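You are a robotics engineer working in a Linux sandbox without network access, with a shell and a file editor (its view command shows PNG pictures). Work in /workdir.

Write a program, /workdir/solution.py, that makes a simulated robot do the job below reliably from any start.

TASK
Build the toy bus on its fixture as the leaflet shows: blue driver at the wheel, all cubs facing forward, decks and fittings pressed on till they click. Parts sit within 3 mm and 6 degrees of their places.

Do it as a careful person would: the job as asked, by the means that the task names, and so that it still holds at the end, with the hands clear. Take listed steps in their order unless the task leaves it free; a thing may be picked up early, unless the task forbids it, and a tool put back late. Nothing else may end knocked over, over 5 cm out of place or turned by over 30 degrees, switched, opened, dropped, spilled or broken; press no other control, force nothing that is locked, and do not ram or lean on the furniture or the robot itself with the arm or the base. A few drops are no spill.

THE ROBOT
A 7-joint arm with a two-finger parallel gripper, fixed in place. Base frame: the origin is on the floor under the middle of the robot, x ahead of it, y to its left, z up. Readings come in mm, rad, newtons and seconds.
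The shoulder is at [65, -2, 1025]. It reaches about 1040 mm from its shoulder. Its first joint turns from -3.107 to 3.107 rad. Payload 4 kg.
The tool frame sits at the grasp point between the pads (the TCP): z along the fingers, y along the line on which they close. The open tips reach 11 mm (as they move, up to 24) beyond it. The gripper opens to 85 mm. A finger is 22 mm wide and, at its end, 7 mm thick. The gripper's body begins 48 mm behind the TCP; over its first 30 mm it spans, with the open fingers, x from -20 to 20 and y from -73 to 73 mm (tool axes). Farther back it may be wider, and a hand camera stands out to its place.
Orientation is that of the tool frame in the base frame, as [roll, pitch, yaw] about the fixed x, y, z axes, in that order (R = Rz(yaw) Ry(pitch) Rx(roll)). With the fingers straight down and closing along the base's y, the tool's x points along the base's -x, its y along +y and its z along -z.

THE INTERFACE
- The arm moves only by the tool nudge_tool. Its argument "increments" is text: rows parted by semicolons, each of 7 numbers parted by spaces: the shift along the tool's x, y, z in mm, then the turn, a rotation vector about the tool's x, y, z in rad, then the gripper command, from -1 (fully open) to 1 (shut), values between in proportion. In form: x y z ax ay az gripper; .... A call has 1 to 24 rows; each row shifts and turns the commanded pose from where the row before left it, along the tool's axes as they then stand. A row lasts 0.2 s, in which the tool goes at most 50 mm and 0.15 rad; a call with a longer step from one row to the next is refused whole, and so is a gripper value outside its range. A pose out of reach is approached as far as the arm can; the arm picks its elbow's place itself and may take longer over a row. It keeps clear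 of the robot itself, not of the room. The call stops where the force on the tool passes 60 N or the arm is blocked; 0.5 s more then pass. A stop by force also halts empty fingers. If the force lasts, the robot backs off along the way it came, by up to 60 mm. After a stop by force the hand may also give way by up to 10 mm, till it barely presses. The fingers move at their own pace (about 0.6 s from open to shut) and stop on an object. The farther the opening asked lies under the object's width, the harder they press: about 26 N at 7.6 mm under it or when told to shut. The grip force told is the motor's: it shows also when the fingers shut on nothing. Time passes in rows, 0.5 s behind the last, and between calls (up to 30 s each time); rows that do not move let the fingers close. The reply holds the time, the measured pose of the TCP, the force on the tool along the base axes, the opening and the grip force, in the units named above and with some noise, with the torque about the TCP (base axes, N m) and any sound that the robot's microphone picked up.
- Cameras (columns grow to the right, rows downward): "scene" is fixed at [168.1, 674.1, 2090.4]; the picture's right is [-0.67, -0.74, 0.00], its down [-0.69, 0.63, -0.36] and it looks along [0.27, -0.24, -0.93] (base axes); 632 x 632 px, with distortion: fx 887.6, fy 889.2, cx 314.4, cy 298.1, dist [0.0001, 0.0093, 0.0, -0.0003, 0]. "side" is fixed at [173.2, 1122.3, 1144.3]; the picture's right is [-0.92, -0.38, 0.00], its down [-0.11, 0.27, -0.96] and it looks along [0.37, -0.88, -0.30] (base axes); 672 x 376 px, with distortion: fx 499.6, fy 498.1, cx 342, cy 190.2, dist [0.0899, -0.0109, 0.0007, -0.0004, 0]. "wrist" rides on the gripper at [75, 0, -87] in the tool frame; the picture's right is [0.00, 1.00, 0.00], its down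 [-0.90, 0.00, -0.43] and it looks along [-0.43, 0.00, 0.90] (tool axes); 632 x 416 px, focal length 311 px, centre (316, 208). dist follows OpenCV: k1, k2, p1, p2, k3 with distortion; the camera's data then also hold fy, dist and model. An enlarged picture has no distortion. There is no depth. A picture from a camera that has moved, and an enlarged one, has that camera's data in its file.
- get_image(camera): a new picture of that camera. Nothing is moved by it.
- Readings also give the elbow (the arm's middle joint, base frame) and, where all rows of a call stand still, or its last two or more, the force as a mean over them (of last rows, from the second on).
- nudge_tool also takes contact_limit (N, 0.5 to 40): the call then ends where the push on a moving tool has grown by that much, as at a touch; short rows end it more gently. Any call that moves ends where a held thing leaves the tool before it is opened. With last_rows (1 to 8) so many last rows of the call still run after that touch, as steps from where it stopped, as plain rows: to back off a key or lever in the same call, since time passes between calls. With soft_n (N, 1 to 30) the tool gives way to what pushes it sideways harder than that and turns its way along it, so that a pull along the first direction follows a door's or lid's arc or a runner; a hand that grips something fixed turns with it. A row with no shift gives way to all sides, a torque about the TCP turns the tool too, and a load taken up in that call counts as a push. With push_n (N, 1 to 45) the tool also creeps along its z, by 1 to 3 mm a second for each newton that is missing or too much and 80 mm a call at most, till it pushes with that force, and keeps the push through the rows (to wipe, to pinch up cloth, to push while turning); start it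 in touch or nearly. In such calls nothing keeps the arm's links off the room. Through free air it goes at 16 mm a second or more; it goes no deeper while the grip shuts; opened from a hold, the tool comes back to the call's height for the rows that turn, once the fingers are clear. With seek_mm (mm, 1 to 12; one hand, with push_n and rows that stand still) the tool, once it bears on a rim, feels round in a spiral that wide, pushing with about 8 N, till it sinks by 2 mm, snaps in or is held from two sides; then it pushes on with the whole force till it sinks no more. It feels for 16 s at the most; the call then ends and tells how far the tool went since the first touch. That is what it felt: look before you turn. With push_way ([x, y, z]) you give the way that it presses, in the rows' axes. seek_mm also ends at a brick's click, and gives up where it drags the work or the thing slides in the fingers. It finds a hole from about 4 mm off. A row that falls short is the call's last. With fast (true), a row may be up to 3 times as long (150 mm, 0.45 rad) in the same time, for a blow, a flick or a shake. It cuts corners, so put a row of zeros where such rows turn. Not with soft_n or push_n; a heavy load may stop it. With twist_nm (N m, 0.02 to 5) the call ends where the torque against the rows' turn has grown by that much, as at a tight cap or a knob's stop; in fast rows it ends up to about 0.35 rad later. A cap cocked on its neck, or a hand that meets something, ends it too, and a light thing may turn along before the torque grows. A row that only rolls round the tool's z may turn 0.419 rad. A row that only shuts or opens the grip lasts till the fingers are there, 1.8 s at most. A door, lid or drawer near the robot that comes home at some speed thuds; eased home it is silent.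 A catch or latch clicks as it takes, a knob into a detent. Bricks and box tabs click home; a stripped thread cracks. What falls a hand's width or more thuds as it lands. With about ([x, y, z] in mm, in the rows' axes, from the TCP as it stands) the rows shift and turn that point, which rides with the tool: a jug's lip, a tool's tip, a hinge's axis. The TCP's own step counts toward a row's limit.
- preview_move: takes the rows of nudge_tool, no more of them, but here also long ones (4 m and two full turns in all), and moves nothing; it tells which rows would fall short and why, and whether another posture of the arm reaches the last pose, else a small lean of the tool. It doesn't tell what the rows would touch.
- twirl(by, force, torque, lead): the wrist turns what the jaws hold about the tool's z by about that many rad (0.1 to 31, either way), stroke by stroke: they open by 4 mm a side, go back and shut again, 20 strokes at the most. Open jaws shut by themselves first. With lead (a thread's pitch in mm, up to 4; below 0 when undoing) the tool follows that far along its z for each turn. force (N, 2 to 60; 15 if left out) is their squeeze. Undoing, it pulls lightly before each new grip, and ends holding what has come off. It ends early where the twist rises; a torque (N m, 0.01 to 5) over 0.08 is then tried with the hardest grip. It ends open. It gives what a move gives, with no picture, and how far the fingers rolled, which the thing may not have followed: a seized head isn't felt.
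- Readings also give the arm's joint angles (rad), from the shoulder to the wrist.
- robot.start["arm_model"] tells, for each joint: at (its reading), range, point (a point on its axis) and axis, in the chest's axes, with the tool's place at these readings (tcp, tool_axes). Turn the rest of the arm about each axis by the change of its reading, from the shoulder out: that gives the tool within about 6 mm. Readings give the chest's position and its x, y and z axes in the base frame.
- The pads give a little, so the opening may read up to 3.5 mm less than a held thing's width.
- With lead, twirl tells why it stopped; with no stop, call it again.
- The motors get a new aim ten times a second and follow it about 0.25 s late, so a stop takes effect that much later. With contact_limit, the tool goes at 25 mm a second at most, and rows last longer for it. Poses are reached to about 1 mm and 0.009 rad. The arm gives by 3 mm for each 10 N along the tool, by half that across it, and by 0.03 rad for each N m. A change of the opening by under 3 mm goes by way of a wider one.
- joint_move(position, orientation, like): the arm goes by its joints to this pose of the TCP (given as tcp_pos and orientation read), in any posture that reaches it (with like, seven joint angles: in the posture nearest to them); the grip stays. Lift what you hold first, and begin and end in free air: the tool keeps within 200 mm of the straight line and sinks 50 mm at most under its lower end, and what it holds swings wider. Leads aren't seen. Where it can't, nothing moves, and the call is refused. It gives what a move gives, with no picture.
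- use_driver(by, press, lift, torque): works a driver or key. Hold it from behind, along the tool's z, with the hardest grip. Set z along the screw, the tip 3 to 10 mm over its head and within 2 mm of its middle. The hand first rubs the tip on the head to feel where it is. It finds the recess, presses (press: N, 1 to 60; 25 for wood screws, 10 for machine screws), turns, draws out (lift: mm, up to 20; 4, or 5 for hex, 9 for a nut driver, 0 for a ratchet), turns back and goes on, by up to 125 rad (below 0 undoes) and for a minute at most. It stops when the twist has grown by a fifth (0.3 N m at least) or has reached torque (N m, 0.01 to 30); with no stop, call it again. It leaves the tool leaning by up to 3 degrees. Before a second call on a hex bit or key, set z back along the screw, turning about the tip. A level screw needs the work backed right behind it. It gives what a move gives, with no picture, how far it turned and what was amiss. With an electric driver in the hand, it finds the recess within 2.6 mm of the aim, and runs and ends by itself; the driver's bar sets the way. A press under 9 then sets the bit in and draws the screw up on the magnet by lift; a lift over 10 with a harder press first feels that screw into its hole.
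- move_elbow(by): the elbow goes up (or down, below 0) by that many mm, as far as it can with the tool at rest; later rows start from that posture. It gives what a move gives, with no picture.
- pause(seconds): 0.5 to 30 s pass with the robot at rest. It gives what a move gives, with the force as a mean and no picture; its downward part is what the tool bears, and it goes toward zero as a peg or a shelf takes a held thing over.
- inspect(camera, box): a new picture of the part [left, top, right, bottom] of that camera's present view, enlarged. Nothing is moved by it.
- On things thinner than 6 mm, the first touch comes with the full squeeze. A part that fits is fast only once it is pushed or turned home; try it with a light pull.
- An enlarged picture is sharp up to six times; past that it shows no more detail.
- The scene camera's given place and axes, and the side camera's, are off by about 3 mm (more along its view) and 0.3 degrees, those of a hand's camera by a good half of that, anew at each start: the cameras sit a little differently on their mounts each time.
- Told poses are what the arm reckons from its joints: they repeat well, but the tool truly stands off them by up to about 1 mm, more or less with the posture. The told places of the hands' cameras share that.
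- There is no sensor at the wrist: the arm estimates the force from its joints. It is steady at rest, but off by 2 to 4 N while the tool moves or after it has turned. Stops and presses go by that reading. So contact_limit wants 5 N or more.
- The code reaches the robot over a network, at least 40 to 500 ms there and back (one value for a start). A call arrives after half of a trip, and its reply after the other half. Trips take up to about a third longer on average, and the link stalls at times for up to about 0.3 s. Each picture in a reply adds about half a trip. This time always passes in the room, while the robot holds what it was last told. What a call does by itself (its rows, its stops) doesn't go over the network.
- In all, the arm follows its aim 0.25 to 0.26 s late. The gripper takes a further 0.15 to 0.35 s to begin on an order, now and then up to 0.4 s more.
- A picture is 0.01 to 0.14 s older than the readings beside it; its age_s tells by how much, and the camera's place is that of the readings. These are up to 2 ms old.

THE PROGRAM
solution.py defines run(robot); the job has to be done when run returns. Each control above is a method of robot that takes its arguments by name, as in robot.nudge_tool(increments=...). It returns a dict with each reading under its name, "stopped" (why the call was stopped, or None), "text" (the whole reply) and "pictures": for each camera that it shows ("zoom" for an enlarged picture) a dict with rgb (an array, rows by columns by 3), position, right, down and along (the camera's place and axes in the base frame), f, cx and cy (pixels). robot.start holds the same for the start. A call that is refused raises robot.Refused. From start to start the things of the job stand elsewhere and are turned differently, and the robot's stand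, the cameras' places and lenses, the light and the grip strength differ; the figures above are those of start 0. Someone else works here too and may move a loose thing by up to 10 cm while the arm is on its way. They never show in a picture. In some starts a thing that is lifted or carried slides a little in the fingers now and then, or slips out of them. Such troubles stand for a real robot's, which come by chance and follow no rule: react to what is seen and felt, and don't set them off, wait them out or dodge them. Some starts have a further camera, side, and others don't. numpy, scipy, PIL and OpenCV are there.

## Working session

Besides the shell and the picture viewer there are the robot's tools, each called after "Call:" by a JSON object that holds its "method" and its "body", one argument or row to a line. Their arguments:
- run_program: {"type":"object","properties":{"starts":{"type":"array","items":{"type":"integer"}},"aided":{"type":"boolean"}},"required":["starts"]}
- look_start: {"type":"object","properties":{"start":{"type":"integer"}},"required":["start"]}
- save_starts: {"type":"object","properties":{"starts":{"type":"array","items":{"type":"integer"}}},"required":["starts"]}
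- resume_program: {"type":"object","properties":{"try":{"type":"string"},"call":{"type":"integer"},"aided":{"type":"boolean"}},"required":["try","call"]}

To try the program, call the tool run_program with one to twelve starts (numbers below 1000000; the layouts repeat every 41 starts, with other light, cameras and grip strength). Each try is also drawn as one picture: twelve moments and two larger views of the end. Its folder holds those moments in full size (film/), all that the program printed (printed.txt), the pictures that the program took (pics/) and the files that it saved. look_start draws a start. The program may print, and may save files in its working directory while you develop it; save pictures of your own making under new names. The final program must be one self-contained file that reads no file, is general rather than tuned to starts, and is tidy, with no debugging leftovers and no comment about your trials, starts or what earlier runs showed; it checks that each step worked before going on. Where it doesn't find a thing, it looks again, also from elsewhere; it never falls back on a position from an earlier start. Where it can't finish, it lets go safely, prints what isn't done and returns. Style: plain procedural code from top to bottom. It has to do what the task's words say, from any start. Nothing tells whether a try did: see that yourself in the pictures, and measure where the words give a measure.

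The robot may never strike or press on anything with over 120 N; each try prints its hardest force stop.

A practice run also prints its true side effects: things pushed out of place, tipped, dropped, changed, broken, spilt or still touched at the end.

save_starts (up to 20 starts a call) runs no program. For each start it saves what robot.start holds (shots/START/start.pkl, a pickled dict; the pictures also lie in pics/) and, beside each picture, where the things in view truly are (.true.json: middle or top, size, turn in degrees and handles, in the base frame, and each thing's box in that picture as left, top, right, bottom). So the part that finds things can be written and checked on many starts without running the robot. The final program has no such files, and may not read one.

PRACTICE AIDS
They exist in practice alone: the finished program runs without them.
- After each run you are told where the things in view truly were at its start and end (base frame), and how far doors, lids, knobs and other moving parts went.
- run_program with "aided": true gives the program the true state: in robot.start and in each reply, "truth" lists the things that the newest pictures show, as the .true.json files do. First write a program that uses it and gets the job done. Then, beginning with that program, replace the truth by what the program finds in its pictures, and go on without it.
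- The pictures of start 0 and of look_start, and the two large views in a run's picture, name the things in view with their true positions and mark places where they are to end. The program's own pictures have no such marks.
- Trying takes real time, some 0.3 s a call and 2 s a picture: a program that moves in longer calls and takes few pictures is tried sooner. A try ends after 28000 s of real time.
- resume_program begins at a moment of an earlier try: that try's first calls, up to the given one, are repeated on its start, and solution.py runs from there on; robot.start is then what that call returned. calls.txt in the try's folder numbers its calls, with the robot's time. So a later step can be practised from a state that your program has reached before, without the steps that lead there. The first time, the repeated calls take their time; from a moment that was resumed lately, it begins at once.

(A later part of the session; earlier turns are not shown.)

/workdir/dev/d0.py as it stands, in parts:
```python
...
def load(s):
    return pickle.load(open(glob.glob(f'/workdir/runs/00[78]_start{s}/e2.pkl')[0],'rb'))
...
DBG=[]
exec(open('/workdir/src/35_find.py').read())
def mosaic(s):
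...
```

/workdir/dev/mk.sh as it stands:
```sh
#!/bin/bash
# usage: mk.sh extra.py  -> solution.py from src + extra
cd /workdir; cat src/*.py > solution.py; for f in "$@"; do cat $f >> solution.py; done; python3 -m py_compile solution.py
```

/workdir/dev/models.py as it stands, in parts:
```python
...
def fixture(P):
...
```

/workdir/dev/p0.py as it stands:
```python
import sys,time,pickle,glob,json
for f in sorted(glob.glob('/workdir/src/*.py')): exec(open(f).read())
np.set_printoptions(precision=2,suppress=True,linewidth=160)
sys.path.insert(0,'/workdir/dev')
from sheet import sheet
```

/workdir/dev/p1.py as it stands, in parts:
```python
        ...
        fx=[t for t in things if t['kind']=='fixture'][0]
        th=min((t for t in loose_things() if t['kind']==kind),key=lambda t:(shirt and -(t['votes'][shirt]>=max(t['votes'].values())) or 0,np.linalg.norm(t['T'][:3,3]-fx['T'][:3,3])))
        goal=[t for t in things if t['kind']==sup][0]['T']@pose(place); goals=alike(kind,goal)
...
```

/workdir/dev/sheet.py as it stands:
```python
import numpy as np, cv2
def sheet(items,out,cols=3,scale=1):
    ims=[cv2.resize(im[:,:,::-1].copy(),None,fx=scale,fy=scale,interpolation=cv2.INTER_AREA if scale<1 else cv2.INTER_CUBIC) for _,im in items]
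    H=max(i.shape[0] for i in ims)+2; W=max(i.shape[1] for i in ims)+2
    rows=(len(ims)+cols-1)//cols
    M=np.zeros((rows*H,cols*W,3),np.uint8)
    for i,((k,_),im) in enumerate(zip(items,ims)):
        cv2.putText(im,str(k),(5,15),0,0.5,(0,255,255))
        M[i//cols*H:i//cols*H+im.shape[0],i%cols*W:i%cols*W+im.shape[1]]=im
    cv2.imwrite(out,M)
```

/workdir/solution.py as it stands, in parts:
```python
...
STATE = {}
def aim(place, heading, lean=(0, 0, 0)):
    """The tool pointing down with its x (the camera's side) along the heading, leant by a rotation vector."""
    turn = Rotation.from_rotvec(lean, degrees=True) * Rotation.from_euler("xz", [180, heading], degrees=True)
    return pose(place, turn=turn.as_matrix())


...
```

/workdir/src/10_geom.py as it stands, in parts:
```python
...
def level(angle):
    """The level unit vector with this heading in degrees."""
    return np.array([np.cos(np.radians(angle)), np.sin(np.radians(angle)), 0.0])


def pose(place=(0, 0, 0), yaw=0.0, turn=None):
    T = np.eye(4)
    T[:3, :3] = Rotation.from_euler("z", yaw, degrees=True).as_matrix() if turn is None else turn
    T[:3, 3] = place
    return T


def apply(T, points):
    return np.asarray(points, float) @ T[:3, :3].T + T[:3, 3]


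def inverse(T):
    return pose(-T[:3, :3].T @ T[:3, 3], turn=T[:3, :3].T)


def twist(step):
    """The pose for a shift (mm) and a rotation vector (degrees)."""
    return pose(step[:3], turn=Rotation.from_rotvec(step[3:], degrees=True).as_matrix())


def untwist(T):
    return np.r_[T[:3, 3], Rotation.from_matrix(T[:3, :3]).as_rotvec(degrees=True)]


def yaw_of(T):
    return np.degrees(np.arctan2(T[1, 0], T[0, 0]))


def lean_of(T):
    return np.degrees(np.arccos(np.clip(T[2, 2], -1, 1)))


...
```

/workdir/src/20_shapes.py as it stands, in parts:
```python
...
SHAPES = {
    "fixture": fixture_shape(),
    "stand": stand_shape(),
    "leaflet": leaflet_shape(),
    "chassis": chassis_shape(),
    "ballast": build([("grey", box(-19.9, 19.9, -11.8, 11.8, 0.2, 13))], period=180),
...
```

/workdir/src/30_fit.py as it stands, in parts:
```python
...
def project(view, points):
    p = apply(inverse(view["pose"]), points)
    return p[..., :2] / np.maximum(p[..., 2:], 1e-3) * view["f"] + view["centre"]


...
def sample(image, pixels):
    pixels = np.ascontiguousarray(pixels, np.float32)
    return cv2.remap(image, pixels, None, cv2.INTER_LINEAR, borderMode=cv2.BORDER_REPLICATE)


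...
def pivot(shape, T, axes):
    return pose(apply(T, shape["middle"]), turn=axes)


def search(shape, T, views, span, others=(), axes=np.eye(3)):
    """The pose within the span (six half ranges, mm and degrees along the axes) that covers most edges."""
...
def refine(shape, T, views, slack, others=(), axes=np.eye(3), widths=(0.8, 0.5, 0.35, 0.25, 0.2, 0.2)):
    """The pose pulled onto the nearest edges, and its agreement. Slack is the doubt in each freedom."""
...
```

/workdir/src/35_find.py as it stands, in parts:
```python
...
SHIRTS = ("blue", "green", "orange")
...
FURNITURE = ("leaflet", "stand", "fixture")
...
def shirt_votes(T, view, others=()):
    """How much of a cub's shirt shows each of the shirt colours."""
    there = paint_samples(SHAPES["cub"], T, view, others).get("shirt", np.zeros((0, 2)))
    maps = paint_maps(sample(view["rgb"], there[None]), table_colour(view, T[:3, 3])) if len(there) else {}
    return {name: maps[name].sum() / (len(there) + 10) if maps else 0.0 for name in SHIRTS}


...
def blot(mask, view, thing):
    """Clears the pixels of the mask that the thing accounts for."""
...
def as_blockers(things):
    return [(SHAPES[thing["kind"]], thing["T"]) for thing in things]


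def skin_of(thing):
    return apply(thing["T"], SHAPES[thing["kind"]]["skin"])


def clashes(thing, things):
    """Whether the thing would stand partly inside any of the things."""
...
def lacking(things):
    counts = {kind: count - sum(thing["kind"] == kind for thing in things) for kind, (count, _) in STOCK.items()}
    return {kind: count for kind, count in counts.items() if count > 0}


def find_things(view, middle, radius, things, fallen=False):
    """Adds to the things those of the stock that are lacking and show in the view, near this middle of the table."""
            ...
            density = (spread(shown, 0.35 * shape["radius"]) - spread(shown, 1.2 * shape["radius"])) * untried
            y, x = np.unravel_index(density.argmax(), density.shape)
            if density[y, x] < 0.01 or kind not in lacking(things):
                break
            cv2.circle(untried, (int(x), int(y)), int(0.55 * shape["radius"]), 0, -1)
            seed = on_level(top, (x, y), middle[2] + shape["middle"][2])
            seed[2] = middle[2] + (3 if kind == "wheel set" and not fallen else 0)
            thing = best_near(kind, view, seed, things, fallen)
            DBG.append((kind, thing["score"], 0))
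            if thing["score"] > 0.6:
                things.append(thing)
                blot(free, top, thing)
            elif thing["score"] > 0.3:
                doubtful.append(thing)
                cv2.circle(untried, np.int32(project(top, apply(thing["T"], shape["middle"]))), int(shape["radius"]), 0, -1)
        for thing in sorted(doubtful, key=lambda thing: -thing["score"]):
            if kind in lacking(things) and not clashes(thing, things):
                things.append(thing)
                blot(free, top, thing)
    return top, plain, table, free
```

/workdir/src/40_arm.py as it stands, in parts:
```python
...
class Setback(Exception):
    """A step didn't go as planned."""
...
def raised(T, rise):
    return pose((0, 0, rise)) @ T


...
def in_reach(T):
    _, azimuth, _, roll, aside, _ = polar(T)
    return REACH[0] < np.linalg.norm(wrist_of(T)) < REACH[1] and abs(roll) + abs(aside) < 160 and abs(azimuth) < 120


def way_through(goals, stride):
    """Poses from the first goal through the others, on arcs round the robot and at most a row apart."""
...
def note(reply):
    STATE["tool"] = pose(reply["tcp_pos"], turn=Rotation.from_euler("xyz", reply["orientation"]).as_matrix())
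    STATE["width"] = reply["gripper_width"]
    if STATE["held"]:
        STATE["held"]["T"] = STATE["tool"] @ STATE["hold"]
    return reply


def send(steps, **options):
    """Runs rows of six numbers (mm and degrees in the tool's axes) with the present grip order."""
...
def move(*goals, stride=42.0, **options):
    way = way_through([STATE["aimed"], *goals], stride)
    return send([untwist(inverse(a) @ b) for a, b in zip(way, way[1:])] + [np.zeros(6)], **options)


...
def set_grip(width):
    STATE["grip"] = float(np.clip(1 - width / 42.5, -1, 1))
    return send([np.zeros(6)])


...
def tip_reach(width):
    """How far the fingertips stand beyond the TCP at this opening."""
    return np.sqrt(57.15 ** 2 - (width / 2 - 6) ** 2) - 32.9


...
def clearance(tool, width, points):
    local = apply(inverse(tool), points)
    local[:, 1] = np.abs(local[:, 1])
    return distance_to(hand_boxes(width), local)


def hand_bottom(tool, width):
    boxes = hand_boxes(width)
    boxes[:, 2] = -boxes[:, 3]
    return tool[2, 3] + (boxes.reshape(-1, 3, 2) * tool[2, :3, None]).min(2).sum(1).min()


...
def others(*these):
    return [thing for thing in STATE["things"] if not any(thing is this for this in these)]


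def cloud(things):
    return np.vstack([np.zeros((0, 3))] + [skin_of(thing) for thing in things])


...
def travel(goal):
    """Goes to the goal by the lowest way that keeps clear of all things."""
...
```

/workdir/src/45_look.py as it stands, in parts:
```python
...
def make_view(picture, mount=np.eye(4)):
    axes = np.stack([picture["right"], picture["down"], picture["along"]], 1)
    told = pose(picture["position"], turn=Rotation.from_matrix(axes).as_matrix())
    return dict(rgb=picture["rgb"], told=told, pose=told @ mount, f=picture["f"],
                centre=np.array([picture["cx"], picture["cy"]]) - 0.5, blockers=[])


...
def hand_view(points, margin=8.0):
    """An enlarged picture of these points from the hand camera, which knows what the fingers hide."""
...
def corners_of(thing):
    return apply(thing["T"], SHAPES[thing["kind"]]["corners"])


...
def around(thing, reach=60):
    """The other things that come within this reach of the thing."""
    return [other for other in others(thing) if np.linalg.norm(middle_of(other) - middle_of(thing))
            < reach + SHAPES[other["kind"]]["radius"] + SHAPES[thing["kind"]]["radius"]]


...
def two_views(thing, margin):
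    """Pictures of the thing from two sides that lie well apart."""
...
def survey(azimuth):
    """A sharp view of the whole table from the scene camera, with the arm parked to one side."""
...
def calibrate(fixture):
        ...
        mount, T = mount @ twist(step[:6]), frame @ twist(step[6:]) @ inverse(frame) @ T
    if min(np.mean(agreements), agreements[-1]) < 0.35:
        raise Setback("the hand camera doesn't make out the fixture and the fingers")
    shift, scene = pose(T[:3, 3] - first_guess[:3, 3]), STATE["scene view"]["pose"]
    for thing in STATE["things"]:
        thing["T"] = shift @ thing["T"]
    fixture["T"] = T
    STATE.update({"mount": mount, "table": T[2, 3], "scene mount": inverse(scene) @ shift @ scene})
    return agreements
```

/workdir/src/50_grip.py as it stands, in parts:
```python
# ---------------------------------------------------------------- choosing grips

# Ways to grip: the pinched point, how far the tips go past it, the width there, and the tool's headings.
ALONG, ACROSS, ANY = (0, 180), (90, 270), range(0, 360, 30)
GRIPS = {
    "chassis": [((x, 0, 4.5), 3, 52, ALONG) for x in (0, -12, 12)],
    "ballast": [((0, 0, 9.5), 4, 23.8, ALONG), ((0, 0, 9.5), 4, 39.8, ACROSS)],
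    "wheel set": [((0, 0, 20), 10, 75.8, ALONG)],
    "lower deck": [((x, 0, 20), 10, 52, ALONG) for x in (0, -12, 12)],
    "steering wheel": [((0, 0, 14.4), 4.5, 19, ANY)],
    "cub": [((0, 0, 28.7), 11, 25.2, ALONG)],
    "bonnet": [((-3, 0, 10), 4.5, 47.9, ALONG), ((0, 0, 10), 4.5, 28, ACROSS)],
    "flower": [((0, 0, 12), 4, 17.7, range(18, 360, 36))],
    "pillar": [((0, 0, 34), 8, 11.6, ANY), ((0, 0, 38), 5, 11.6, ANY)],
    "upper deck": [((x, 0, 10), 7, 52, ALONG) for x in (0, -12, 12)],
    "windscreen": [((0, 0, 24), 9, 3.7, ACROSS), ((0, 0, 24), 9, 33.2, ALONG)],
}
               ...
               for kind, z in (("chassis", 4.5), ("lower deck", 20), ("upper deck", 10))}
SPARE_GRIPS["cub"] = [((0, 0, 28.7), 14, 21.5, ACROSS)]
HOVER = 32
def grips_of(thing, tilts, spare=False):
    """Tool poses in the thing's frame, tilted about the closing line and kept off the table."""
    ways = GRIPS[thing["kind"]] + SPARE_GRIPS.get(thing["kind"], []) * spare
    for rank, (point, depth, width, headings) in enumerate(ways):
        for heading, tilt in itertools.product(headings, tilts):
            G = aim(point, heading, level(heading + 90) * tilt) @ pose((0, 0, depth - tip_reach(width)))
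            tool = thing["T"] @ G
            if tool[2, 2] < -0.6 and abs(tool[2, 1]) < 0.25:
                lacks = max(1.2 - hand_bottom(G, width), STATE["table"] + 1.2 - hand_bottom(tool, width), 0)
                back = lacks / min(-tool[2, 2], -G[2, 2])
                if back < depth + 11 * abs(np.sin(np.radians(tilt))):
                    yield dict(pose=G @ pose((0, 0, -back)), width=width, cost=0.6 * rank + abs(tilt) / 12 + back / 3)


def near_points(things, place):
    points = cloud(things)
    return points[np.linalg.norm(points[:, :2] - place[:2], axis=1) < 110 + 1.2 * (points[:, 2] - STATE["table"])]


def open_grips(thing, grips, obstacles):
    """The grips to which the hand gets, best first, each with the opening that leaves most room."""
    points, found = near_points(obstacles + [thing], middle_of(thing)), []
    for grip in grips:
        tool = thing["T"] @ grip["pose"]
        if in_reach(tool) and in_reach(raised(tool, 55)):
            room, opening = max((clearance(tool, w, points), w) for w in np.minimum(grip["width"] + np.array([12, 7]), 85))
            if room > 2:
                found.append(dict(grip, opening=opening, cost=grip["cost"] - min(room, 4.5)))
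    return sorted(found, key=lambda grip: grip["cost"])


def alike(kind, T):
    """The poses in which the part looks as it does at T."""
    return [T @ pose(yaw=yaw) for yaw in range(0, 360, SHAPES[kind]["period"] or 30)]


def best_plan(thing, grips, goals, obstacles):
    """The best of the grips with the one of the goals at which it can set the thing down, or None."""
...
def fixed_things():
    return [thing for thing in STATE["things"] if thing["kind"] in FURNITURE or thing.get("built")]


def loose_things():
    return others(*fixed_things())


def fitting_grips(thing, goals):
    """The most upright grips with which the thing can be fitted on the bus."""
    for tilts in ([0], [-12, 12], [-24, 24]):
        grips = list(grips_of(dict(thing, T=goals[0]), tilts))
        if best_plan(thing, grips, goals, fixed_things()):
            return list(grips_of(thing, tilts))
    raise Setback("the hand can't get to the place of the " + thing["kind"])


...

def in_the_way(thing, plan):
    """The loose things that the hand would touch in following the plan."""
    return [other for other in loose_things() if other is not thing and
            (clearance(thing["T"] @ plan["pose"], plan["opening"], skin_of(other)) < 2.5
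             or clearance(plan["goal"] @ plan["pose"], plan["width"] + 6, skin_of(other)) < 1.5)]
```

```bash
cd /workdir; sed -i "s/-(t\['votes'\]/-int(t['votes']/" dev/p1.py
export OMP_NUM_THREADS=1; (python3 dev/p1.py 0 1 2 3 4 5 6 7 8 9 > /tmp/a.txt 2>&1 &  python3 dev/p1.py 10 11 12 13 14 15 16 17 18 19 > /tmp/b.txt 2>&1; wait); cat /tmp/a.txt /tmp/b.txt
```

```text
0 3s lower deck: move self [570, 528] tilt 12; !!STUCK upper deck [709. 533.] yaw -26; windscreen: move self [452, 193] tilt 12
1 2s windscreen: move self [560, 594] tilt 24
2 2s !!STUCK upper deck [710. 481.] yaw 113
3 3s cub: move self [625, 148] tilt 0
4 4s lower deck: move self [618, 540] tilt 36; cub: move self [690, 352] tilt 12; cub: move self [746, 357] tilt 24; cub: move self [744, 306] tilt 12; upper deck: move self [747, 585] tilt 36; !!STUCK cub [670. 248.] yaw 172
5 3s !!STUCK lower deck [645. 509.] yaw -92; cub: move self [749, 213] tilt 12; cub: move self [832, 214] tilt 24; cub: move self [726, 304] tilt 12; pillar: move self [770, 70] tilt 12; !!STUCK upper deck [788. 442.] yaw -97; windscreen: move self [833, 262] tilt 24; cub: move self [760, 170] tilt 12
6 3s ballast: move self [671, 392] tilt 12; !!STUCK lower deck [570. 509.] yaw -91; cub: move self [691, 328] tilt 12; upper deck: move self [742, 562] tilt 36; windscreen: move self [767, 306] tilt 24
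7 2s bonnet: move self [306, 13] tilt 12; flower: move self [237, -40] tilt 24; pillar: move self [227, 22] tilt 24
8 2s cub: move self [616, 282] tilt 0; !!STUCK upper deck [680. 524.] yaw 113
9 3s lower deck: move self [490, 597] tilt 12; cub: move self [651, 480] tilt 12; upper deck: move self [606, 586] tilt 24
10 3s bonnet: move self [306, 59] tilt 12; pillar: move self [267, 141] tilt 12
11 5s cub: move pillar [663, 243] tilt 0; cub: move self [663, 195] tilt 0; pillar: move self [821, -67] tilt 12; !!STUCK upper deck [721. 508.] yaw -25; windscreen: move self [717, 364] tilt 12; cub: move self [748, 308] tilt 12
12 3s !!STUCK lower deck [581. 553.] yaw 84; cub: move self [733, 375] tilt 24; cub: move self [741, 205] tilt 12; bonnet: move self [687, 438] tilt 12; !!STUCK upper deck [766. 617.] yaw -168; windscreen: move self [649, 556] tilt 24; cub: move self [779, -39] tilt 12
13 3s chassis: move self [403, 656] tilt 12; ballast: move self [664, 471] tilt 12; lower deck: move self [554, 556] tilt 12; cub: move self [698, 410] tilt 12; upper deck: move self [716, 632] tilt 36
14 4s ballast: move self [775, 280] tilt 24; !!STUCK lower deck [610. 456.] yaw -22; cub: move self [823, 246] tilt 24; cub: move self [739, 208] tilt 12; bonnet: move self [797, 148] tilt 12; pillar: move self [763, -112] tilt 12; !!STUCK upper deck [810. 526.] yaw 76; windscreen: move self [686, 362] tilt 12; cub: move self [782, 76] tilt 12; cub: move self [827, 51] tilt 12
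15 6s ballast: move self [627, 319] tilt 24; !!STUCK lower deck [545. 528.] yaw -89; cub: move self [658, 402] tilt 12; cub: move self [712, 427] tilt 24; pillar: move self [699, 361] tilt 12; upper deck: move self [635, 565] tilt 24; windscreen: move self [627, 438] tilt 12; cub: move self [616, 196] tilt 12; cub: move self [520, 167] tilt 0
16 4s !!STUCK chassis [501. 554.] yaw 137; !!STUCK lower deck [649. 548.] yaw 104; !!STUCK cub [720. 239.] yaw -73; cub: move self [762, 146] tilt 12; cub: move self [807, 243] tilt 24; bonnet: move self [744, 298] tilt 12; pillar: move self [766, -109] tilt 12; pillar: move self [811, -94] tilt 12; upper deck: move self [800, 468] tilt 36; cub: move self [889, -56] tilt 24
17 2s cub: move self [778, 37] tilt 12; cub: move self [833, -177] tilt 24
18 4s !!STUCK upper deck [673. 453.] yaw -70; windscreen: move self [625, 122] tilt 12; cub: move self [486, 127] tilt 12
19 2s cub: move self [533, 15] tilt 0
```

```bash
cd /workdir; python3 - <<'EOF'
p='src/50_grip.py'; s=open(p).read()
a=s.index('def fitting_grips'); b=s.index('def in_the_way')
s=s[:a]+'''def fitting_plan(thing, goal, obstacles):
    """A plan to take the thing straight to its place on the bus, or None."""
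    grips = open_grips(thing, grips_of(thing, range(-36, 37, 12)), obstacles)
    return best_plan(thing, grips, alike(thing["kind"], goal), obstacles)


def stays_in_reach(thing, obstacles):
    """Whether the hand would still get to the thing with the whole bus standing."""
    grips = open_grips(thing, grips_of(thing, (-12, 0, 12)), obstacles + whole_bus())
    return any(grip["room"] > 3.5 for grip in grips)


def table_room(thing):
    """A function that tells, for poses of the thing, how much bare table there would be round it."""
    top, bare = STATE["table view"], STATE["table mask"].astype(np.uint8)
    for other in others(thing):
        blot(bare, top, other)
    room = np.pad(distance_transform_edt(bare)[1:-1, 1:-1], 1).astype(np.float32) / 0.8
    footprint = SHAPES[thing["kind"]]["skin"][::25]
    return lambda poses: sample(room, np.array([project(top, apply(T, footprint)) for T in poses])).min(1)


def moving_plan(thing, obstacles):
    """A plan to stand the thing upright on a free and handy spot of the table, or None."""
    grips = open_grips(thing, grips_of(thing, range(-48, 49, 12), spare=True), obstacles)[:12]
    spots = [np.r_[(STATE["shoulder"] + level(azimuth) * distance)[:2], STATE["table"]]
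             for azimuth in range(-60, 91, 4) for distance in range(350, 640, 25)]
    goals = [pose(spot, yaw) for spot in spots for yaw in ANY] if grips else [thing["T"]]
    room = table_room(thing)(goals)
    cost = [np.linalg.norm(goal[:3, 3] - thing["T"][:3, 3]) for goal in goals] + 12 * np.maximum(40 - room, 0)
    for k in [k for k in np.argsort(cost) if room[k] > 8][:150]:
        plan = best_plan(thing, grips, [goals[k]], others(thing))
        if plan and stays_in_reach(dict(thing, T=goals[k]), others(thing)):
            return plan
    return None


def raking_plan(thing, obstacles):
    """A plan to hook the fingertips behind a far deck and draw it near enough for a grip, or None."""
    if thing["kind"] not in DECKS or lean_of(thing["T"]) > 20:
        return None
    side = np.sign(thing["T"][:3, 1] @ (thing["T"][:3, 3] - STATE["shoulder"]))
    points, own = cloud(obstacles), skin_of(thing)
    for length in range(40, 240, 20):
        goal = thing["T"] @ pose((0, -side * length, 0))
        if clashes(dict(thing, T=goal @ pose((0, -side * 8, 0))), obstacles):
            return None
        if open_grips(dict(thing, T=goal), grips_of(dict(thing, T=goal), range(-36, 37, 12), spare=True), obstacles):
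            break
    for tilt, behind in itertools.product(range(12, 61, 8), range(36, 80, 2)):
        G = aim((0, side * behind, 0), side * 90, (side * tilt, 0, 0)) @ pose((0, 0, -tip_reach(60)))
        G = raised(G, 2 - hand_bottom(G, 60))
        tool, gap = thing["T"] @ G, clearance(thing["T"] @ G, 60, own)
        way = way_through([tool, goal @ pose((0, -side * gap, 0)) @ G], 10)
        if 4 < gap < 7 and in_reach(tool) and in_reach(raised(tool, 55)) and min(clearance(T, 60, points) for T in way) > 2:
            return dict(pose=G, width=54, opening=60, goal=goal @ pose((0, -side * (gap + 10), 0)))
    return None


'''+s[b:]
s=s.replace('''SPARE_GRIPS["cub"] = [((0, 0, 28.7), 14, 21.5, ACROSS)]''','''SPARE_GRIPS["cub"] = [((0, 0, 28.7), 14, 22, ACROSS), ((0, 0, 28.7), 14, 24, ANY)]
DECKS = ("chassis", "lower deck", "upper deck")''')
s=s.replace('dict(grip, opening=opening, cost','dict(grip, opening=opening, room=room, cost')
s=s.replace('''# ---------------------------------------------------------------- choosing grips
''','''# ---------------------------------------------------------------- choosing grips

# The leaflet's steps: the part, its shirt, the part that it goes on, and its place there.
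STEPS = [("chassis", None, "fixture", (0, 0, 15.7)),
         ("ballast", None, "chassis", (0, 0, 8)),
         *[("wheel set", None, "chassis", (x, 0, -5)) for x in (-52, 52)],
         ("lower deck", None, "chassis", (0, 0, 8)),
         ("steering wheel", None, "lower deck", (41, 0, 30)),
         *[("cub", shirt, "lower deck", (x, 0, 18)) for shirt, x in (("green", -52), ("green", -17), ("blue", 18))],
         ("bonnet", None, "lower deck", (68.5, 0, 30)),
         ("flower", None, "bonnet", (1.4, 0, 15)),
         *[("pillar", None, "lower deck", (x, y, 30)) for x in (-76, 44) for y in (-19, 19)],
         ("upper deck", None, "lower deck", (-16, 0, 72)),
         ("windscreen", None, "upper deck", (47.3, 0, 5)),
         *[("cub", "orange", "upper deck", (x, 0, 6)) for x in (-39, -6, 27)]]
''')
s=s.replace('''def fitting_plan''','''def the(kind):
    return next(thing for thing in STATE["things"] if thing["kind"] == kind)


def whole_bus():
    """The parts as they will stand in the end."""
    poses, parts = {"fixture": the("fixture")["T"]}, []
    for kind, _, support, place in STEPS:
        poses[kind] = poses[support] @ pose(place)
        parts.append(dict(kind=kind, T=poses[kind]))
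    return parts


def fitting_plan''')
open(p,'w').write(s)
EOF
cat > dev/p1.py <<'EOF'
exec(open('/workdir/dev/p0.py').read())
W=pickle.load(open('/workdir/dev/worlds.pkl','rb'))
for s in map(int,sys.argv[1:]):
    w=W[s]; things=[dict(t) for t in w['things']]
    for t,v in zip(things,w['votes']): t['votes']=v
    STATE.clear(); STATE.update({'things':things,'table':740.,'shoulder':np.array([65,-2,1025.]),'hand length':309.5,'held':None,'table view':w['top'],'table mask':np.unpackbits(w['table'])[:w['shape'][0]*w['shape'][1]].reshape(w['shape'])})
    log=[]; t0=time.time(); fx=the('fixture')
    for c in loose_things():
        if c['kind'] not in DECKS and np.linalg.norm(c['T'][:3,3]-fx['T'][:3,3])<150 and not stays_in_reach(c,[]) and open_grips(c,grips_of(c,(-12,0,12)),[]):
            mp=moving_plan(c,others(c)); log.append('PRE %s %s'%(c['kind'],bool(mp)))
            if mp: c['T']=mp['goal']
    for kind,shirt,sup,place in STEPS:
        th=min((t for t in loose_things() if t['kind']==kind),key=lambda t:(shirt and -int(t['votes'][shirt]>=max(t['votes'].values())) or 0,np.linalg.norm(t['T'][:3,3]-fx['T'][:3,3])))
        goal=the(sup)['T']@pose(place)
        for attempt in range(5):
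            plan=fitting_plan(th,goal,others(th))
            if plan:
                if plan['pose'][2,2]>-.99: log.append('%s^%.0f'%(kind[:4],180-lean_of(plan['pose'])))
                break
            ideal=fitting_plan(th,goal,fixed_things())
            cands=(in_the_way(th,ideal) if ideal else [])+[th]
            mp=moving_plan(th,fixed_things())
            if mp: cands+=in_the_way(th,mp)
            for c in cands:
                mp=moving_plan(c,others(c))
                if mp:
                    log.append('%s: MOVE %s %s>%s tilt %.0f'%(kind,'self' if c is th else c['kind'],c['T'][:2,3].round().astype(int).tolist(),mp['goal'][:2,3].round().astype(int).tolist(),180-lean_of(mp['pose']))); c['T']=mp['goal']; break
            else:
                mp=raking_plan(th,others(th))
                if mp:
                    log.append('RAKE %s %.0f tilt %.0f'%(kind,np.linalg.norm(mp['goal'][:3,3]-th['T'][:3,3]),180-lean_of(mp['pose']))); th['T']=mp['goal']; continue
                log.append('!!STUCK %s %s yaw %.0f'%(kind,th['T'][:2,3].round(),yaw_of(th['T']))); break
        th['T']=goal; th['built']=True
    print(s,'%.0fs'%(time.time()-t0),'; '.join(log))
EOF
cat > dev/pall.sh <<'EOF'
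cd /workdir; export OMP_NUM_THREADS=1; (python3 dev/p1.py 0 1 2 3 4 5 6 7 8 9 > /tmp/a.txt 2>&1 &  python3 dev/p1.py 10 11 12 13 14 15 16 17 18 19 > /tmp/b.txt 2>&1; wait); cat /tmp/a.txt /tmp/b.txt
EOF
bash dev/pall.sh
```

```text
0 9s lowe^12; RAKE upper deck 96 tilt 36; uppe^24; wind^12
1 10s PRE cub True; windscreen: MOVE self [560, 594]>[450, 491] tilt 24
2 9s PRE cub True; RAKE upper deck 94 tilt 28; uppe^12
3 11s PRE cub True; PRE steering wheel True
4 12s PRE cub True; lowe^36; cub^24; cub^24; cub^12; upper deck: MOVE self [747, 585]>[483, 462] tilt 48
5 9s PRE cub True; lowe^24; cub^24; cub: MOVE self [726, 304]>[530, 336] tilt 12; pill^12; upper deck: MOVE self [788, 442]>[544, 400] tilt 48; windscreen: MOVE self [833, 262]>[545, 212] tilt 24; cub^12
6 8s ball^12; lowe^12; cub^12; flow^12; upper deck: MOVE self [742, 562]>[515, 432] tilt 36; windscreen: MOVE self [767, 306]>[515, 432] tilt 24
7 8s PRE cub True; PRE cub True; PRE ballast True; bonn^12; flow^24; pill^24; cub^12
8 7s PRE cub True; RAKE upper deck 76 tilt 36; uppe^24
9 8s PRE flower True; lowe^12; cub: MOVE self [651, 480]>[595, 329] tilt 12; uppe^24
10 9s bonn^12; pill^12
11 11s PRE cub True; PRE pillar True; pill^12; RAKE upper deck 76 tilt 36; uppe^24; wind^12; cub: MOVE self [748, 308]>[544, 400] tilt 12
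12 7s lowe^12; cub^24; cub^12; bonn^12; upper deck: MOVE self [766, 617]>[483, 462] tilt 48; windscreen: MOVE self [649, 556]>[483, 462] tilt 24; cub^12
13 10s PRE cub True; chas^24; ball^12; lowe^12; cub^24; uppe^36
14 11s PRE cub True; PRE cub True; ballast: MOVE self [775, 280]>[531, 289] tilt 24; lowe^12; cub^24; bonn^12; pill^12; !!STUCK upper deck [810. 526.] yaw 76; wind^12; cub^24; cub^12
15 11s PRE cub True; PRE cub True; PRE ballast True; lowe^12; cub^12; cub: MOVE self [712, 427]>[483, 462] tilt 24; pill^12; uppe^36; wind^12
16 8s PRE bonnet True; PRE cub True; chas^12; lower deck: MOVE self [649, 548]>[483, 462] tilt 48; cub^12; cub^24; pill^12; pill^12; upper deck: MOVE self [800, 468]>[544, 400] tilt 48; cub: MOVE self [889, -56]>[688, -46] tilt 24
17 7s PRE cub True; cub^12; cub^24
18 9s PRE cub True; RAKE upper deck 54 tilt 20; wind^12
19 10s PRE cub True
```

```bash
cd /workdir; python3 - <<'EOF'
p='src/50_grip.py'; s=open(p).read()
s=s.replace("range(-48, 49, 12), spare=True","range(-60, 61, 12), spare=True").replace("tool[2, 2] < -0.6 and","tool[2, 2] < -0.45 and").replace("110 + 1.2 * (points","130 + 1.9 * (points")
s=s.replace("grips_of(thing, (-12, 0, 12)), obstacles + whole_bus())","grips_of(thing, range(-24, 25, 12)), obstacles + whole_bus())")
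open(p,'w').write(s)
p='dev/p1.py'; s=open(p).read()
a=s.index("    for c in loose_things():"); b=s.index("    for kind,shirt")
blk=s[a:b]; s=s[:a]+s[b:]
blk=''.join('    '+l+'\n' for l in blk.splitlines()).replace("for c in loose_things():","for c in loose_things() if kind=='pillar' else []:").replace(" and open_grips(c,grips_of(c,(-12,0,12)),[])","")
s=s.replace("in STEPS:\n","in STEPS:\n"+blk)
open(p,'w').write(s)
EOF
bash dev/pall.sh
```

```text
0 11s lowe^12; RAKE upper deck 96 tilt 36; uppe^24; wind^12
1 11s cub^12; windscreen: MOVE self [560, 594]>[450, 491] tilt 24
2 10s RAKE upper deck 94 tilt 28; uppe^12
3 15s cub: MOVE self [625, 148]>[430, 161] tilt 0
4 17s lowe^36; cub^24; cub^24; cub^12; PRE cub True; upper deck: MOVE self [747, 585]>[483, 462] tilt 48
5 9s lowe^24; cub^12; cub^24; cub: MOVE self [726, 304]>[530, 336] tilt 12; pill^12; upper deck: MOVE self [788, 442]>[544, 400] tilt 48; windscreen: MOVE self [833, 262]>[545, 212] tilt 24; cub^12
6 11s ball^12; lowe^12; cub^12; flow^12; upper deck: MOVE self [742, 562]>[515, 432] tilt 36; windscreen: MOVE self [767, 306]>[515, 432] tilt 24
7 7s bonn^12; flow^24; pill^24; cub^12
8 10s cub: MOVE self [616, 282]>[652, 212] tilt 0; RAKE upper deck 76 tilt 36; uppe^24
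9 8s lowe^12; cub: MOVE self [651, 480]>[595, 329] tilt 12; flow^12; uppe^24
10 10s bonn^12; pill^12
11 16s cub: MOVE self [663, 195]>[688, 42] tilt 12; PRE pillar True; pill^12; RAKE upper deck 76 tilt 36; uppe^24; wind^12; cub: MOVE self [748, 308]>[544, 400] tilt 12
12 7s lowe^12; cub^24; cub^12; bonn^12; upper deck: MOVE self [766, 617]>[483, 462] tilt 48; windscreen: MOVE self [649, 556]>[483, 462] tilt 24; cub^12
13 12s chas^24; ball^12; lowe^12; cub^24; uppe^36
14 15s ballast: MOVE self [775, 280]>[571, 365] tilt 24; lowe^12; cub^24; cub: MOVE self [739, 208]>[545, 212] tilt 12; bonn^12; pill^12; upper deck: MOVE self [810, 526]>[544, 400] tilt 60; wind^12; cub^24; cub^12
15 15s ballast: MOVE self [627, 319]>[429, 303] tilt 24; lowe^12; cub^12; cub: MOVE self [712, 427]>[483, 462] tilt 24; PRE cub True; PRE cub True; pill^12; uppe^36; wind^12; cub^12
16 13s chas^12; lower deck: MOVE self [649, 548]>[483, 462] tilt 48; cub: MOVE self [720, 239]>[545, 212] tilt 0; cub^12; cub^24; bonnet: MOVE self [744, 298]>[545, 212] tilt 12; pill^12; pill^12; upper deck: MOVE self [800, 468]>[544, 400] tilt 48; cub: MOVE self [889, -56]>[688, -46] tilt 24
17 7s cub^12; cub^24
18 12s PRE cub True; RAKE upper deck 54 tilt 20; wind^12
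19 18s cub: MOVE self [533, 15]>[535, -68] tilt 0
```

```bash
cd /workdir; python3 - <<'EOF'
p='src/35_find.py'; s=open(p).read()
s=s.replace('''            DBG.append((kind, thing["score"], 0))\n''','').replace("    return top, plain, table, free\n","    return top, table\n")
open(p,'w').write(s)
p='src/45_look.py'; s=open(p).read()
s=s.replace("    return agreements\n","")
open(p,'w').write(s)
EOF
cat > src/60_handle.py <<'EOF'
# ---------------------------------------------------------------- handling the parts

def fit(thing, views, span, slack, axes=np.eye(3)):
    """The thing's pose as the views show it, within the span of where it is thought to be, and the agreement."""
    shape, near = SHAPES[thing["kind"]], as_blockers(around(thing))
    span = np.multiply(span, [1, 1, 1, 1, 1, shape["period"] > 0])
    return refine(shape, search(shape, thing["T"], views, span, near, axes), views, slack, near, axes)


def forget(thing, why):
    STATE["things"] = others(thing)
    raise Setback("the %s %s" % (thing["kind"], why))


def look_over(thing):
    """Measures a loose thing and its neighbours with the hand camera."""
    shape, views, slack = SHAPES[thing["kind"]], two_views(thing, 28), (3, 3, 0.3, 0, 0, 8)
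    T, _ = fit(thing, views, (6, 6, 0, 0, 0, 10), slack)
    near = as_blockers(around(thing))
    turns = range(0, max(shape["period"], 1), 15 if thing["kind"] in ("cub", "flower", "steering wheel") else 180)
    T, agreement = max((refine(shape, T @ pose(yaw=yaw), views, slack, near) for yaw in turns), key=lambda pair: pair[1])
    if agreement < 0.35:
        forget(thing, "isn't where it was")
    thing.update(T=T, measured=True)
    if thing["kind"] == "cub":
        thing["shirt"] = {name: sum(shirt_votes(T, view, near)[name] for view in views) for name in SHIRTS}
    for other in around(thing, 20):
        if other["kind"] not in FURNITURE and not other.get("built"):
            T, agreement = fit(other, views, (4, 4, 0, 0, 0, 0), (2, 2, 0, 0, 0, 2))
            if agreement > 0.45:
                other["T"] = T


def settle(goal):
    """Goes to the goal and corrects what the arm misses it by."""
    for _ in range(3):
        go(goal)
        if np.abs(untwist(inverse(goal) @ STATE["tool"]) / [1, 1, 2, 1, 1, 0.6]).max() < 0.4:
            break


def lower(goal):
    """Goes down to the goal gently; tells by how much a touch kept the tool short of it."""
    reply = move(goal, stride=4, contact_limit=8)
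    return STATE["tool"][2, 3] - goal[2, 3] if reply["stopped"] else 0.0


def reach_for(thing, plan):
    """Brings the open fingers down beside the thing, after a last look from just above it."""
    set_grip(plan["opening"])
    tool = thing["T"] @ plan["pose"]
    above = max(corners_of(thing)[:, 2].max() + 8 - hand_bottom(tool, plan["opening"]), 15)
    travel(raised(tool, above))
    T, agreement = fit(thing, [hand_view(corners_of(thing))], (4, 4, 0, 0, 0, 4), (2, 2, 0, 0, 0, 3))
    if agreement < 0.35:
        forget(thing, "has been moved")
    thing["T"], tool = T, T @ plan["pose"]
    go(raised(tool, above))
    if lower(tool) > 1.5:
        forget(thing, "stopped the fingers on their way down")


def pick(thing, plan):
    reach_for(thing, plan)
    set_grip(plan["width"] - 14)
    if abs(STATE["width"] - plan["width"]) > 3.5:
        set_grip(plan["opening"])
        forget(thing, "isn't between the fingers as it should be")
    STATE.update(held=thing, hold=inverse(STATE["tool"]) @ thing["T"])
    go(raised(STATE["aimed"], 20))


def look_in_hand():
    """Measures how the held thing sits in the fingers."""
    thing = STATE["held"]
    view = hand_view(corners_of(thing))
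    thing["T"] = view["tool"] @ STATE["hold"]
    T, agreement = fit(thing, [view], (4, 1, 0, 0, 6, 5), (2, 1, 0.2, 1, 4, 4), view["tool"][:3, :3])
    if agreement < 0.3:
        raise Setback("the %s can't be made out in the fingers" % thing["kind"])
    STATE["hold"], thing["T"] = inverse(view["tool"]) @ T, T


def let_go(width):
    STATE["held"] = None
    set_grip(width)
    go(raised(STATE["aimed"], 25))
    STATE["aimed"] = STATE["tool"]


def bring_over(goal):
    """Carries the held thing to just over its goal; gives the tool pose that puts it there."""
    travel(raised(goal @ inverse(STATE["hold"]), HOVER))
    look_in_hand()
    tool = goal @ inverse(STATE["hold"])
    settle(raised(tool, HOVER))
    return tool


def set_aside(thing, plan):
    """Moves the thing to a spot on the table."""
    pick(thing, plan)
    tool = bring_over(plan["goal"])
    if lower(raised(tool, -1)) > 4:
        raise Setback("something is in the way on the table")
    thing.update(T=plan["goal"], measured=False)
    let_go(plan["opening"])


def rake(thing, plan):
    """Draws a far deck nearer with the fingertips."""
    reach_for(thing, plan)
    move(plan["goal"] @ plan["pose"], stride=5, contact_limit=12)
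    thing.update(T=STATE["tool"] @ inverse(plan["pose"]) @ pose((0, plan["gap"], 0)), measured=False)
    go(STATE["aimed"] @ pose(turn=np.eye(3), place=inverse(plan["pose"])[:3, :3] @ [0, plan["gap"], 0]))
    let_go(plan["opening"])


def make_way(thing, goal):
    """Takes one measure toward a grip on the thing: moves what is in the way, or the thing itself."""
    direct, moving = fitting_plan(thing, goal, fixed_things()), moving_plan(thing, fixed_things())
    for other in (in_the_way(thing, direct) if direct else []) + [thing] + (in_the_way(thing, moving) if moving else []):
        if moving_plan(other, others(other)):
            if not other.get("measured"):
                return look_over(other)
            return set_aside(other, moving_plan(other, others(other)))
    plan = raking_plan(thing, others(thing))
    if not plan:
        raise Setback("there is no grip on the " + thing["kind"])
    rake(thing, plan)


EOF
python3 - <<'EOF'
p='/workdir/src/50_grip.py'; s=open(p).read()
s=s.replace("return dict(pose=G, width=54, opening=60, goal=goal @ pose((0, -side * (gap + 10), 0)))","return dict(pose=G, opening=60, gap=side * gap, goal=goal @ pose((0, -side * (gap + 8), 0)))")
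open(p,'w').write(s)
p='/workdir/src/60_handle.py'; s=open(p).read()
s=s.replace('''    thing.update(T=STATE["tool"] @ inverse(plan["pose"]) @ pose((0, plan["gap"], 0)), measured=False)
    go(STATE["aimed"] @ pose(turn=np.eye(3), place=inverse(plan["pose"])[:3, :3] @ [0, plan["gap"], 0]))
''','''    drawn = (STATE["tool"] @ inverse(thing["T"] @ plan["pose"]) @ thing["T"])[:2, 3] - thing["T"][:2, 3]
    thing.update(T=pose([*drawn, 0]) @ thing["T"] @ pose((0, -plan["gap"], 0)), measured=False)
''')
open(p,'w').write(s)
EOF
cat > src/70_job.py <<'EOF'
# ---------------------------------------------------------------- the job

def begin(robot):
    model = robot.start["arm_model"]
    points = np.array(model["point"])
    STATE.clear()
    STATE.update({"robot": robot, "grip": -1.0, "held": None, "things": [], "table": 740.0, "mount": np.eye(4),
                  "scene mount": np.eye(4), "wrist view": make_view(robot.start["pictures"]["wrist"]),
                  "scene view": make_view(robot.start["pictures"]["scene"]),
                  "shoulder": points[1] + robot.start["chest position"],
                  "hand length": np.linalg.norm(model["tcp"] - points[5])})
    note(robot.start)
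    STATE["aimed"] = STATE["tool"]


def take_stock(fallen=False):
    """Finds the things that are lacking with the scene camera."""
    view = survey(-55)
    top, table = find_things(view, np.array([600, 200, STATE["table"]]), 650, STATE["things"], fallen)
    STATE.update({"table view": top, "table mask": table})
    for thing in STATE["things"]:
        if thing["kind"] == "cub" and "shirt" not in thing:
            thing["shirt"] = shirt_votes(thing["T"], view)


def next_part(kind, shirt):
    """The loose part that suits the step best: likeliest in colour, then nearest to the fixture."""
    def unfit(thing):
        lead = thing["shirt"][shirt] - max(thing["shirt"][name] for name in SHIRTS if name != shirt) if shirt else 0
        return -np.clip(round(lead * 20), -1, 1), np.linalg.norm(thing["T"][:3, 3] - the("fixture")["T"][:3, 3])

    return min((thing for thing in loose_things() if thing["kind"] == kind), key=unfit, default=None)


def do_step(kind, shirt, support, place):
    for _ in range(12):
        try:
            thing = next_part(kind, shirt)
            if lacking(STATE["things"]):
                take_stock(True)
            elif not thing.get("measured"):
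                look_over(thing)
            else:
                goal = the(support)["T"] @ pose(place)
                plan = fitting_plan(thing, goal, others(thing))
                if plan:
                    return fit_on(thing, plan, the(support), place)
                make_way(thing, goal)
        except Setback as setback:
            print("Setback:", setback)
            if STATE["held"]:
                raise
            move(raised(STATE["aimed"], 30))


def run(robot):
    begin(robot)
    take_stock()
    calibrate(the("fixture"))
    for step in STEPS:
        do_step(*step)
EOF
cat > dev/dbg.py <<'EOF'


# ======== development hooks
import pickle, time, traceback
np.set_printoptions(precision=2,suppress=True,linewidth=200)
LOG=[]; CALLS=[0]; LAST=[None]
def slim(v): return {k:x for k,x in v.items() if k not in ('rgb','slopes','bare')}
class Spy:
    def __init__(s,r): s.r=r; s.start=r.start; s.Refused=r.Refused
    def __getattr__(s,n):
        f=getattr(s.r,n)
        def g(**k):
            CALLS[0]+=1; r=f(**k); LAST[0]=r
            if n=='nudge_tool':
                extra=[l for l in r['text'].split('\n') if l.split(':')[0] not in ('time_s','tcp_pos','orientation','force','torque','gripper_width','gripper_force','joint angles','elbow','chest position','chest axes','mean force') and not l.startswith('joints allow')]
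                if extra: print('    [%d]'%CALLS[0],' | '.join(extra)[:260])
            return r
        return g
_enlarged=enlarged
def enlarged(*a,**k):
    v=_enlarged(*a,**k); v['call']=CALLS[0]; return v
_fit=fit
def fit(thing,views,span,slack,axes=np.eye(3)):
    T,a=_fit(thing,views,span,slack,axes)
    import sys; who=sys._getframe(1).f_code.co_name
    fr=pivot(SHAPES[thing['kind']],thing['T'],axes)
    print('  fit[%d] %s %s a=%.2f d='%(CALLS[0],who,thing['kind'],a),untwist(inverse(fr)@T@inverse(thing['T'])@fr))
    LOG.append(dict(who=who,kind=thing['kind'],T0=thing['T'],T=T,a=a,views=[slim(v) for v in views],near=[(t['kind'],t['T']) for t in around(thing)],span=span,slack=slack,axes=axes))
    return T,a
def save():
    pickle.dump(dict(log=LOG,state={k:v for k,v in STATE.items() if k not in ('robot','wrist view','scene view','table view')},top=slim(STATE.get('table view',{})),snaps=SNAPS),open('dbg.pkl','wb'))
SNAPS={}
_do_step=do_step
def do_step(*step):
    import copy
    print('STEP',STEPS.index(step),step,'call',CALLS[0],'t=%.0f'%LAST[0]['time_s'],'cpu %.0f'%time.process_time(),'J',np.round(np.degrees(LAST[0]['joint angles'])) if 'joint angles' in LAST[0] else '')
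    SNAPS[STEPS.index(step)]=dict(call=CALLS[0],**{k:copy.deepcopy(STATE[k]) for k in ('things','aimed','grip','mount','table','scene mount')})
    return _do_step(*step)
_calibrate=calibrate
def calibrate(f):
    _calibrate(f); print('mount',untwist(STATE['mount']),'table %.2f'%STATE['table'],'fixture',f['T'][:3,3],'%.2f'%yaw_of(f['T']))
_pick=pick
def pick(thing,plan):
    print('  pick',thing['kind'],thing['T'][:3,3],'yaw %.1f'%yaw_of(thing['T']),'tilt %.0f'%(180-lean_of(plan['pose'])),'w',plan['width'],plan['opening'],'room %.1f'%plan['room'],'to',plan['goal'][:3,3],{k:round(float(v),2) for k,v in thing.get('shirt',{}).items()})
    _pick(thing,plan); print('  held w=%.1f f=%.1f'%(STATE['width'],LAST[0]['gripper_force']))
_run=run
def run(robot):
    try: _run(Spy(robot))
    except Exception: traceback.print_exc(file=__import__('sys').stdout)
    save()
EOF
cat > dev/e3.py <<'EOF'


def fit_on(thing, plan, support, place):
    pick(thing, plan)
    goal=plan['goal']
    tool = bring_over(goal)
    short=lower(raised(tool,4))
    print('  first short %.1f'%short, 'J',np.round(np.degrees(LAST[0]['joint angles'])))
    f0=np.array(send([np.zeros(6)]*2)['force'])
    def show(r,tag=''):
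        e=untwist(inverse(goal)@thing['T'])
        print('    %s dz %.1f xy %.1f %.1f r'%(tag,e[2],e[0],e[1]),e[3:].round(1),'F',(np.array(r['force'])-f0).round(1),'w %.1f'%r['gripper_width'])
    aimed=STATE['aimed']; down=inverse(aimed)[:3,:3]@[0,0,-1.]; total=0
    for k in range(22):
        st=np.r_[down*1.2,0,0,0]; total+=1.2
        r=note(STATE['robot'].nudge_tool(increments=' '.join('%.4f'%v for v in [*st,STATE['grip']])))
        show(r,'%d'%k)
        if r['stopped'] or r['force'][2]-f0[2]>28: break
    back=0.3*(r['force'][2]-f0[2])
    r=note(STATE['robot'].nudge_tool(increments=' '.join('%.4f'%v for v in [*(-down*back),0,0,0,STATE['grip']]))); show(r,'back')
    STATE['aimed']=STATE['tool']
    let_go(plan['width']+6)
    thing.update(built=True,T=goal)
    views=two_views(thing,14)
    T,a=fit(thing,views,(2,2,3,0,0,5),(2,2,3,3,3,5))
    S,b=fit(support,views,(0,0,0,0,0,0),(1,1,1,0,0,1))
    print('  VERIFY',untwist(inverse(goal)@T),'rel',(inverse(S)@T)[:3,3])
    e=untwist(inverse(goal)@T)
    if a>0.4 and np.abs(e[:3]).max()<2 : thing['T']=goal@twist(e*[1,1,0,0,0,1])
EOF
dev/mk.sh dev/e3.py dev/dbg.py && echo ok
```

```text
ok
```

Call:
{"method": "run_program", "body": {
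  "starts": [17]
}}

```text
start 17: the program ran to its end; ended at 31 s after 21 calls; force stops 0; side effects: none; picture: runs/009_start17/film.png
truly, at the start (base frame, mm): bus chassis middle [498.0, 456.0, 750.0], turned 122.0 degrees; ballast weight middle [485.0, 38.0, 746.0], turned 14.0 degrees; wheel set middle [515.0, -64.0, 763.0], turned -90.0 degrees; wheel set middle [515.0, -126.0, 763.0], turned -90.0 degrees; windscreen middle [378.0, 94.0, 755.0], turned 145.0 degrees; blue driver cub middle [696.0, 159.0, 761.0], turned -175.0 degrees; green passenger cub middle [698.0, 56.0, 761.0], turned -72.0 degrees; green passenger cub middle [781.0, 36.0, 761.0], turned 89.0 degrees; orange passenger cub middle [699.0, -9.0, 761.0], turned 4.0 degrees; orange passenger cub middle [729.0, -60.0, 761.0], turned 134.0 degrees; orange passenger cub middle [834.0, -177.0, 761.0], turned -143.0 degrees; lower deck middle [613.0, 430.0, 759.0], turned -90.0 degrees; steering wheel middle [470.0, 182.0, 748.0], turned -17.0 degrees; deck pillar middle [450.0, -167.0, 765.0], turned 58.0 degrees; deck pillar middle [653.0, 21.0, 765.0], turned 146.0 degrees; deck pillar middle [666.0, -135.0, 765.0], turned -83.0 degrees
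truly, at the end (base frame, mm): bus chassis middle [498.0, 456.0, 750.0], turned 122.0 degrees; ballast weight middle [485.0, 38.0, 746.0], turned 14.0 degrees; wheel set middle [515.0, -64.0, 763.0], turned -90.0 degrees; wheel set middle [515.0, -126.0, 763.0], turned -90.0 degrees; windscreen middle [378.0, 94.0, 755.0], turned 145.0 degrees; blue driver cub middle [696.0, 159.0, 761.0], turned -175.0 degrees; green passenger cub middle [698.0, 56.0, 761.0], turned -72.0 degrees; green passenger cub middle [781.0, 36.0, 761.0], turned 89.0 degrees; orange passenger cub middle [699.0, -9.0, 761.0], turned 4.0 degrees; orange passenger cub middle [729.0, -60.0, 761.0], turned 134.0 degrees; orange passenger cub middle [834.0, -177.0, 761.0], turned -143.0 degrees; lower deck middle [613.0, 430.0, 759.0], turned -90.0 degrees; steering wheel middle [470.0, 182.0, 748.0], turned -17.0 degrees; deck pillar middle [450.0, -167.0, 765.0], turned 58.0 degrees; deck pillar middle [653.0, 21.0, 765.0], turned 146.0 degrees; deck pillar middle [666.0, -135.0, 765.0], turned -83.0 degrees
mount [-0.98  0.66  2.18  0.01  0.2   0.03] table 741.16 fixture [600.78 139.86 741.16] -89.92
Traceback (most recent call last):
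  File "solution.py", line 1523, in run
    try: _run(Spy(robot))
         ~~~~^^^^^^^^^^^^
  File "solution.py", line 1446, in run
    do_step(*step)
    ~~~~~~~^^^^^^^
  File "solution.py", line 1511, in do_step
    print('STEP',STEPS.index(step),step,'call',CALLS[0],'t=%.0f'%LAST[0]['time_s'],'cpu %.0f'%time.process_time(),'J',np.round(np.degrees(LAST[0]['joint angles'])) if 'joint angles' in LAST[0] else '')
                                                                 ~~~~~~~^^^^^^^^^^
KeyError: 'time_s'
```

```bash
cd /workdir; sed -i "s/CALLS\[0\]+=1; r=f(\*\*k); LAST\[0\]=r/CALLS[0]+=1; r=f(**k); LAST[0]=r if 'time_s' in r else LAST[0]/" dev/dbg.py; dev/mk.sh dev/e3.py dev/dbg.py && echo ok
```

```text
ok
```

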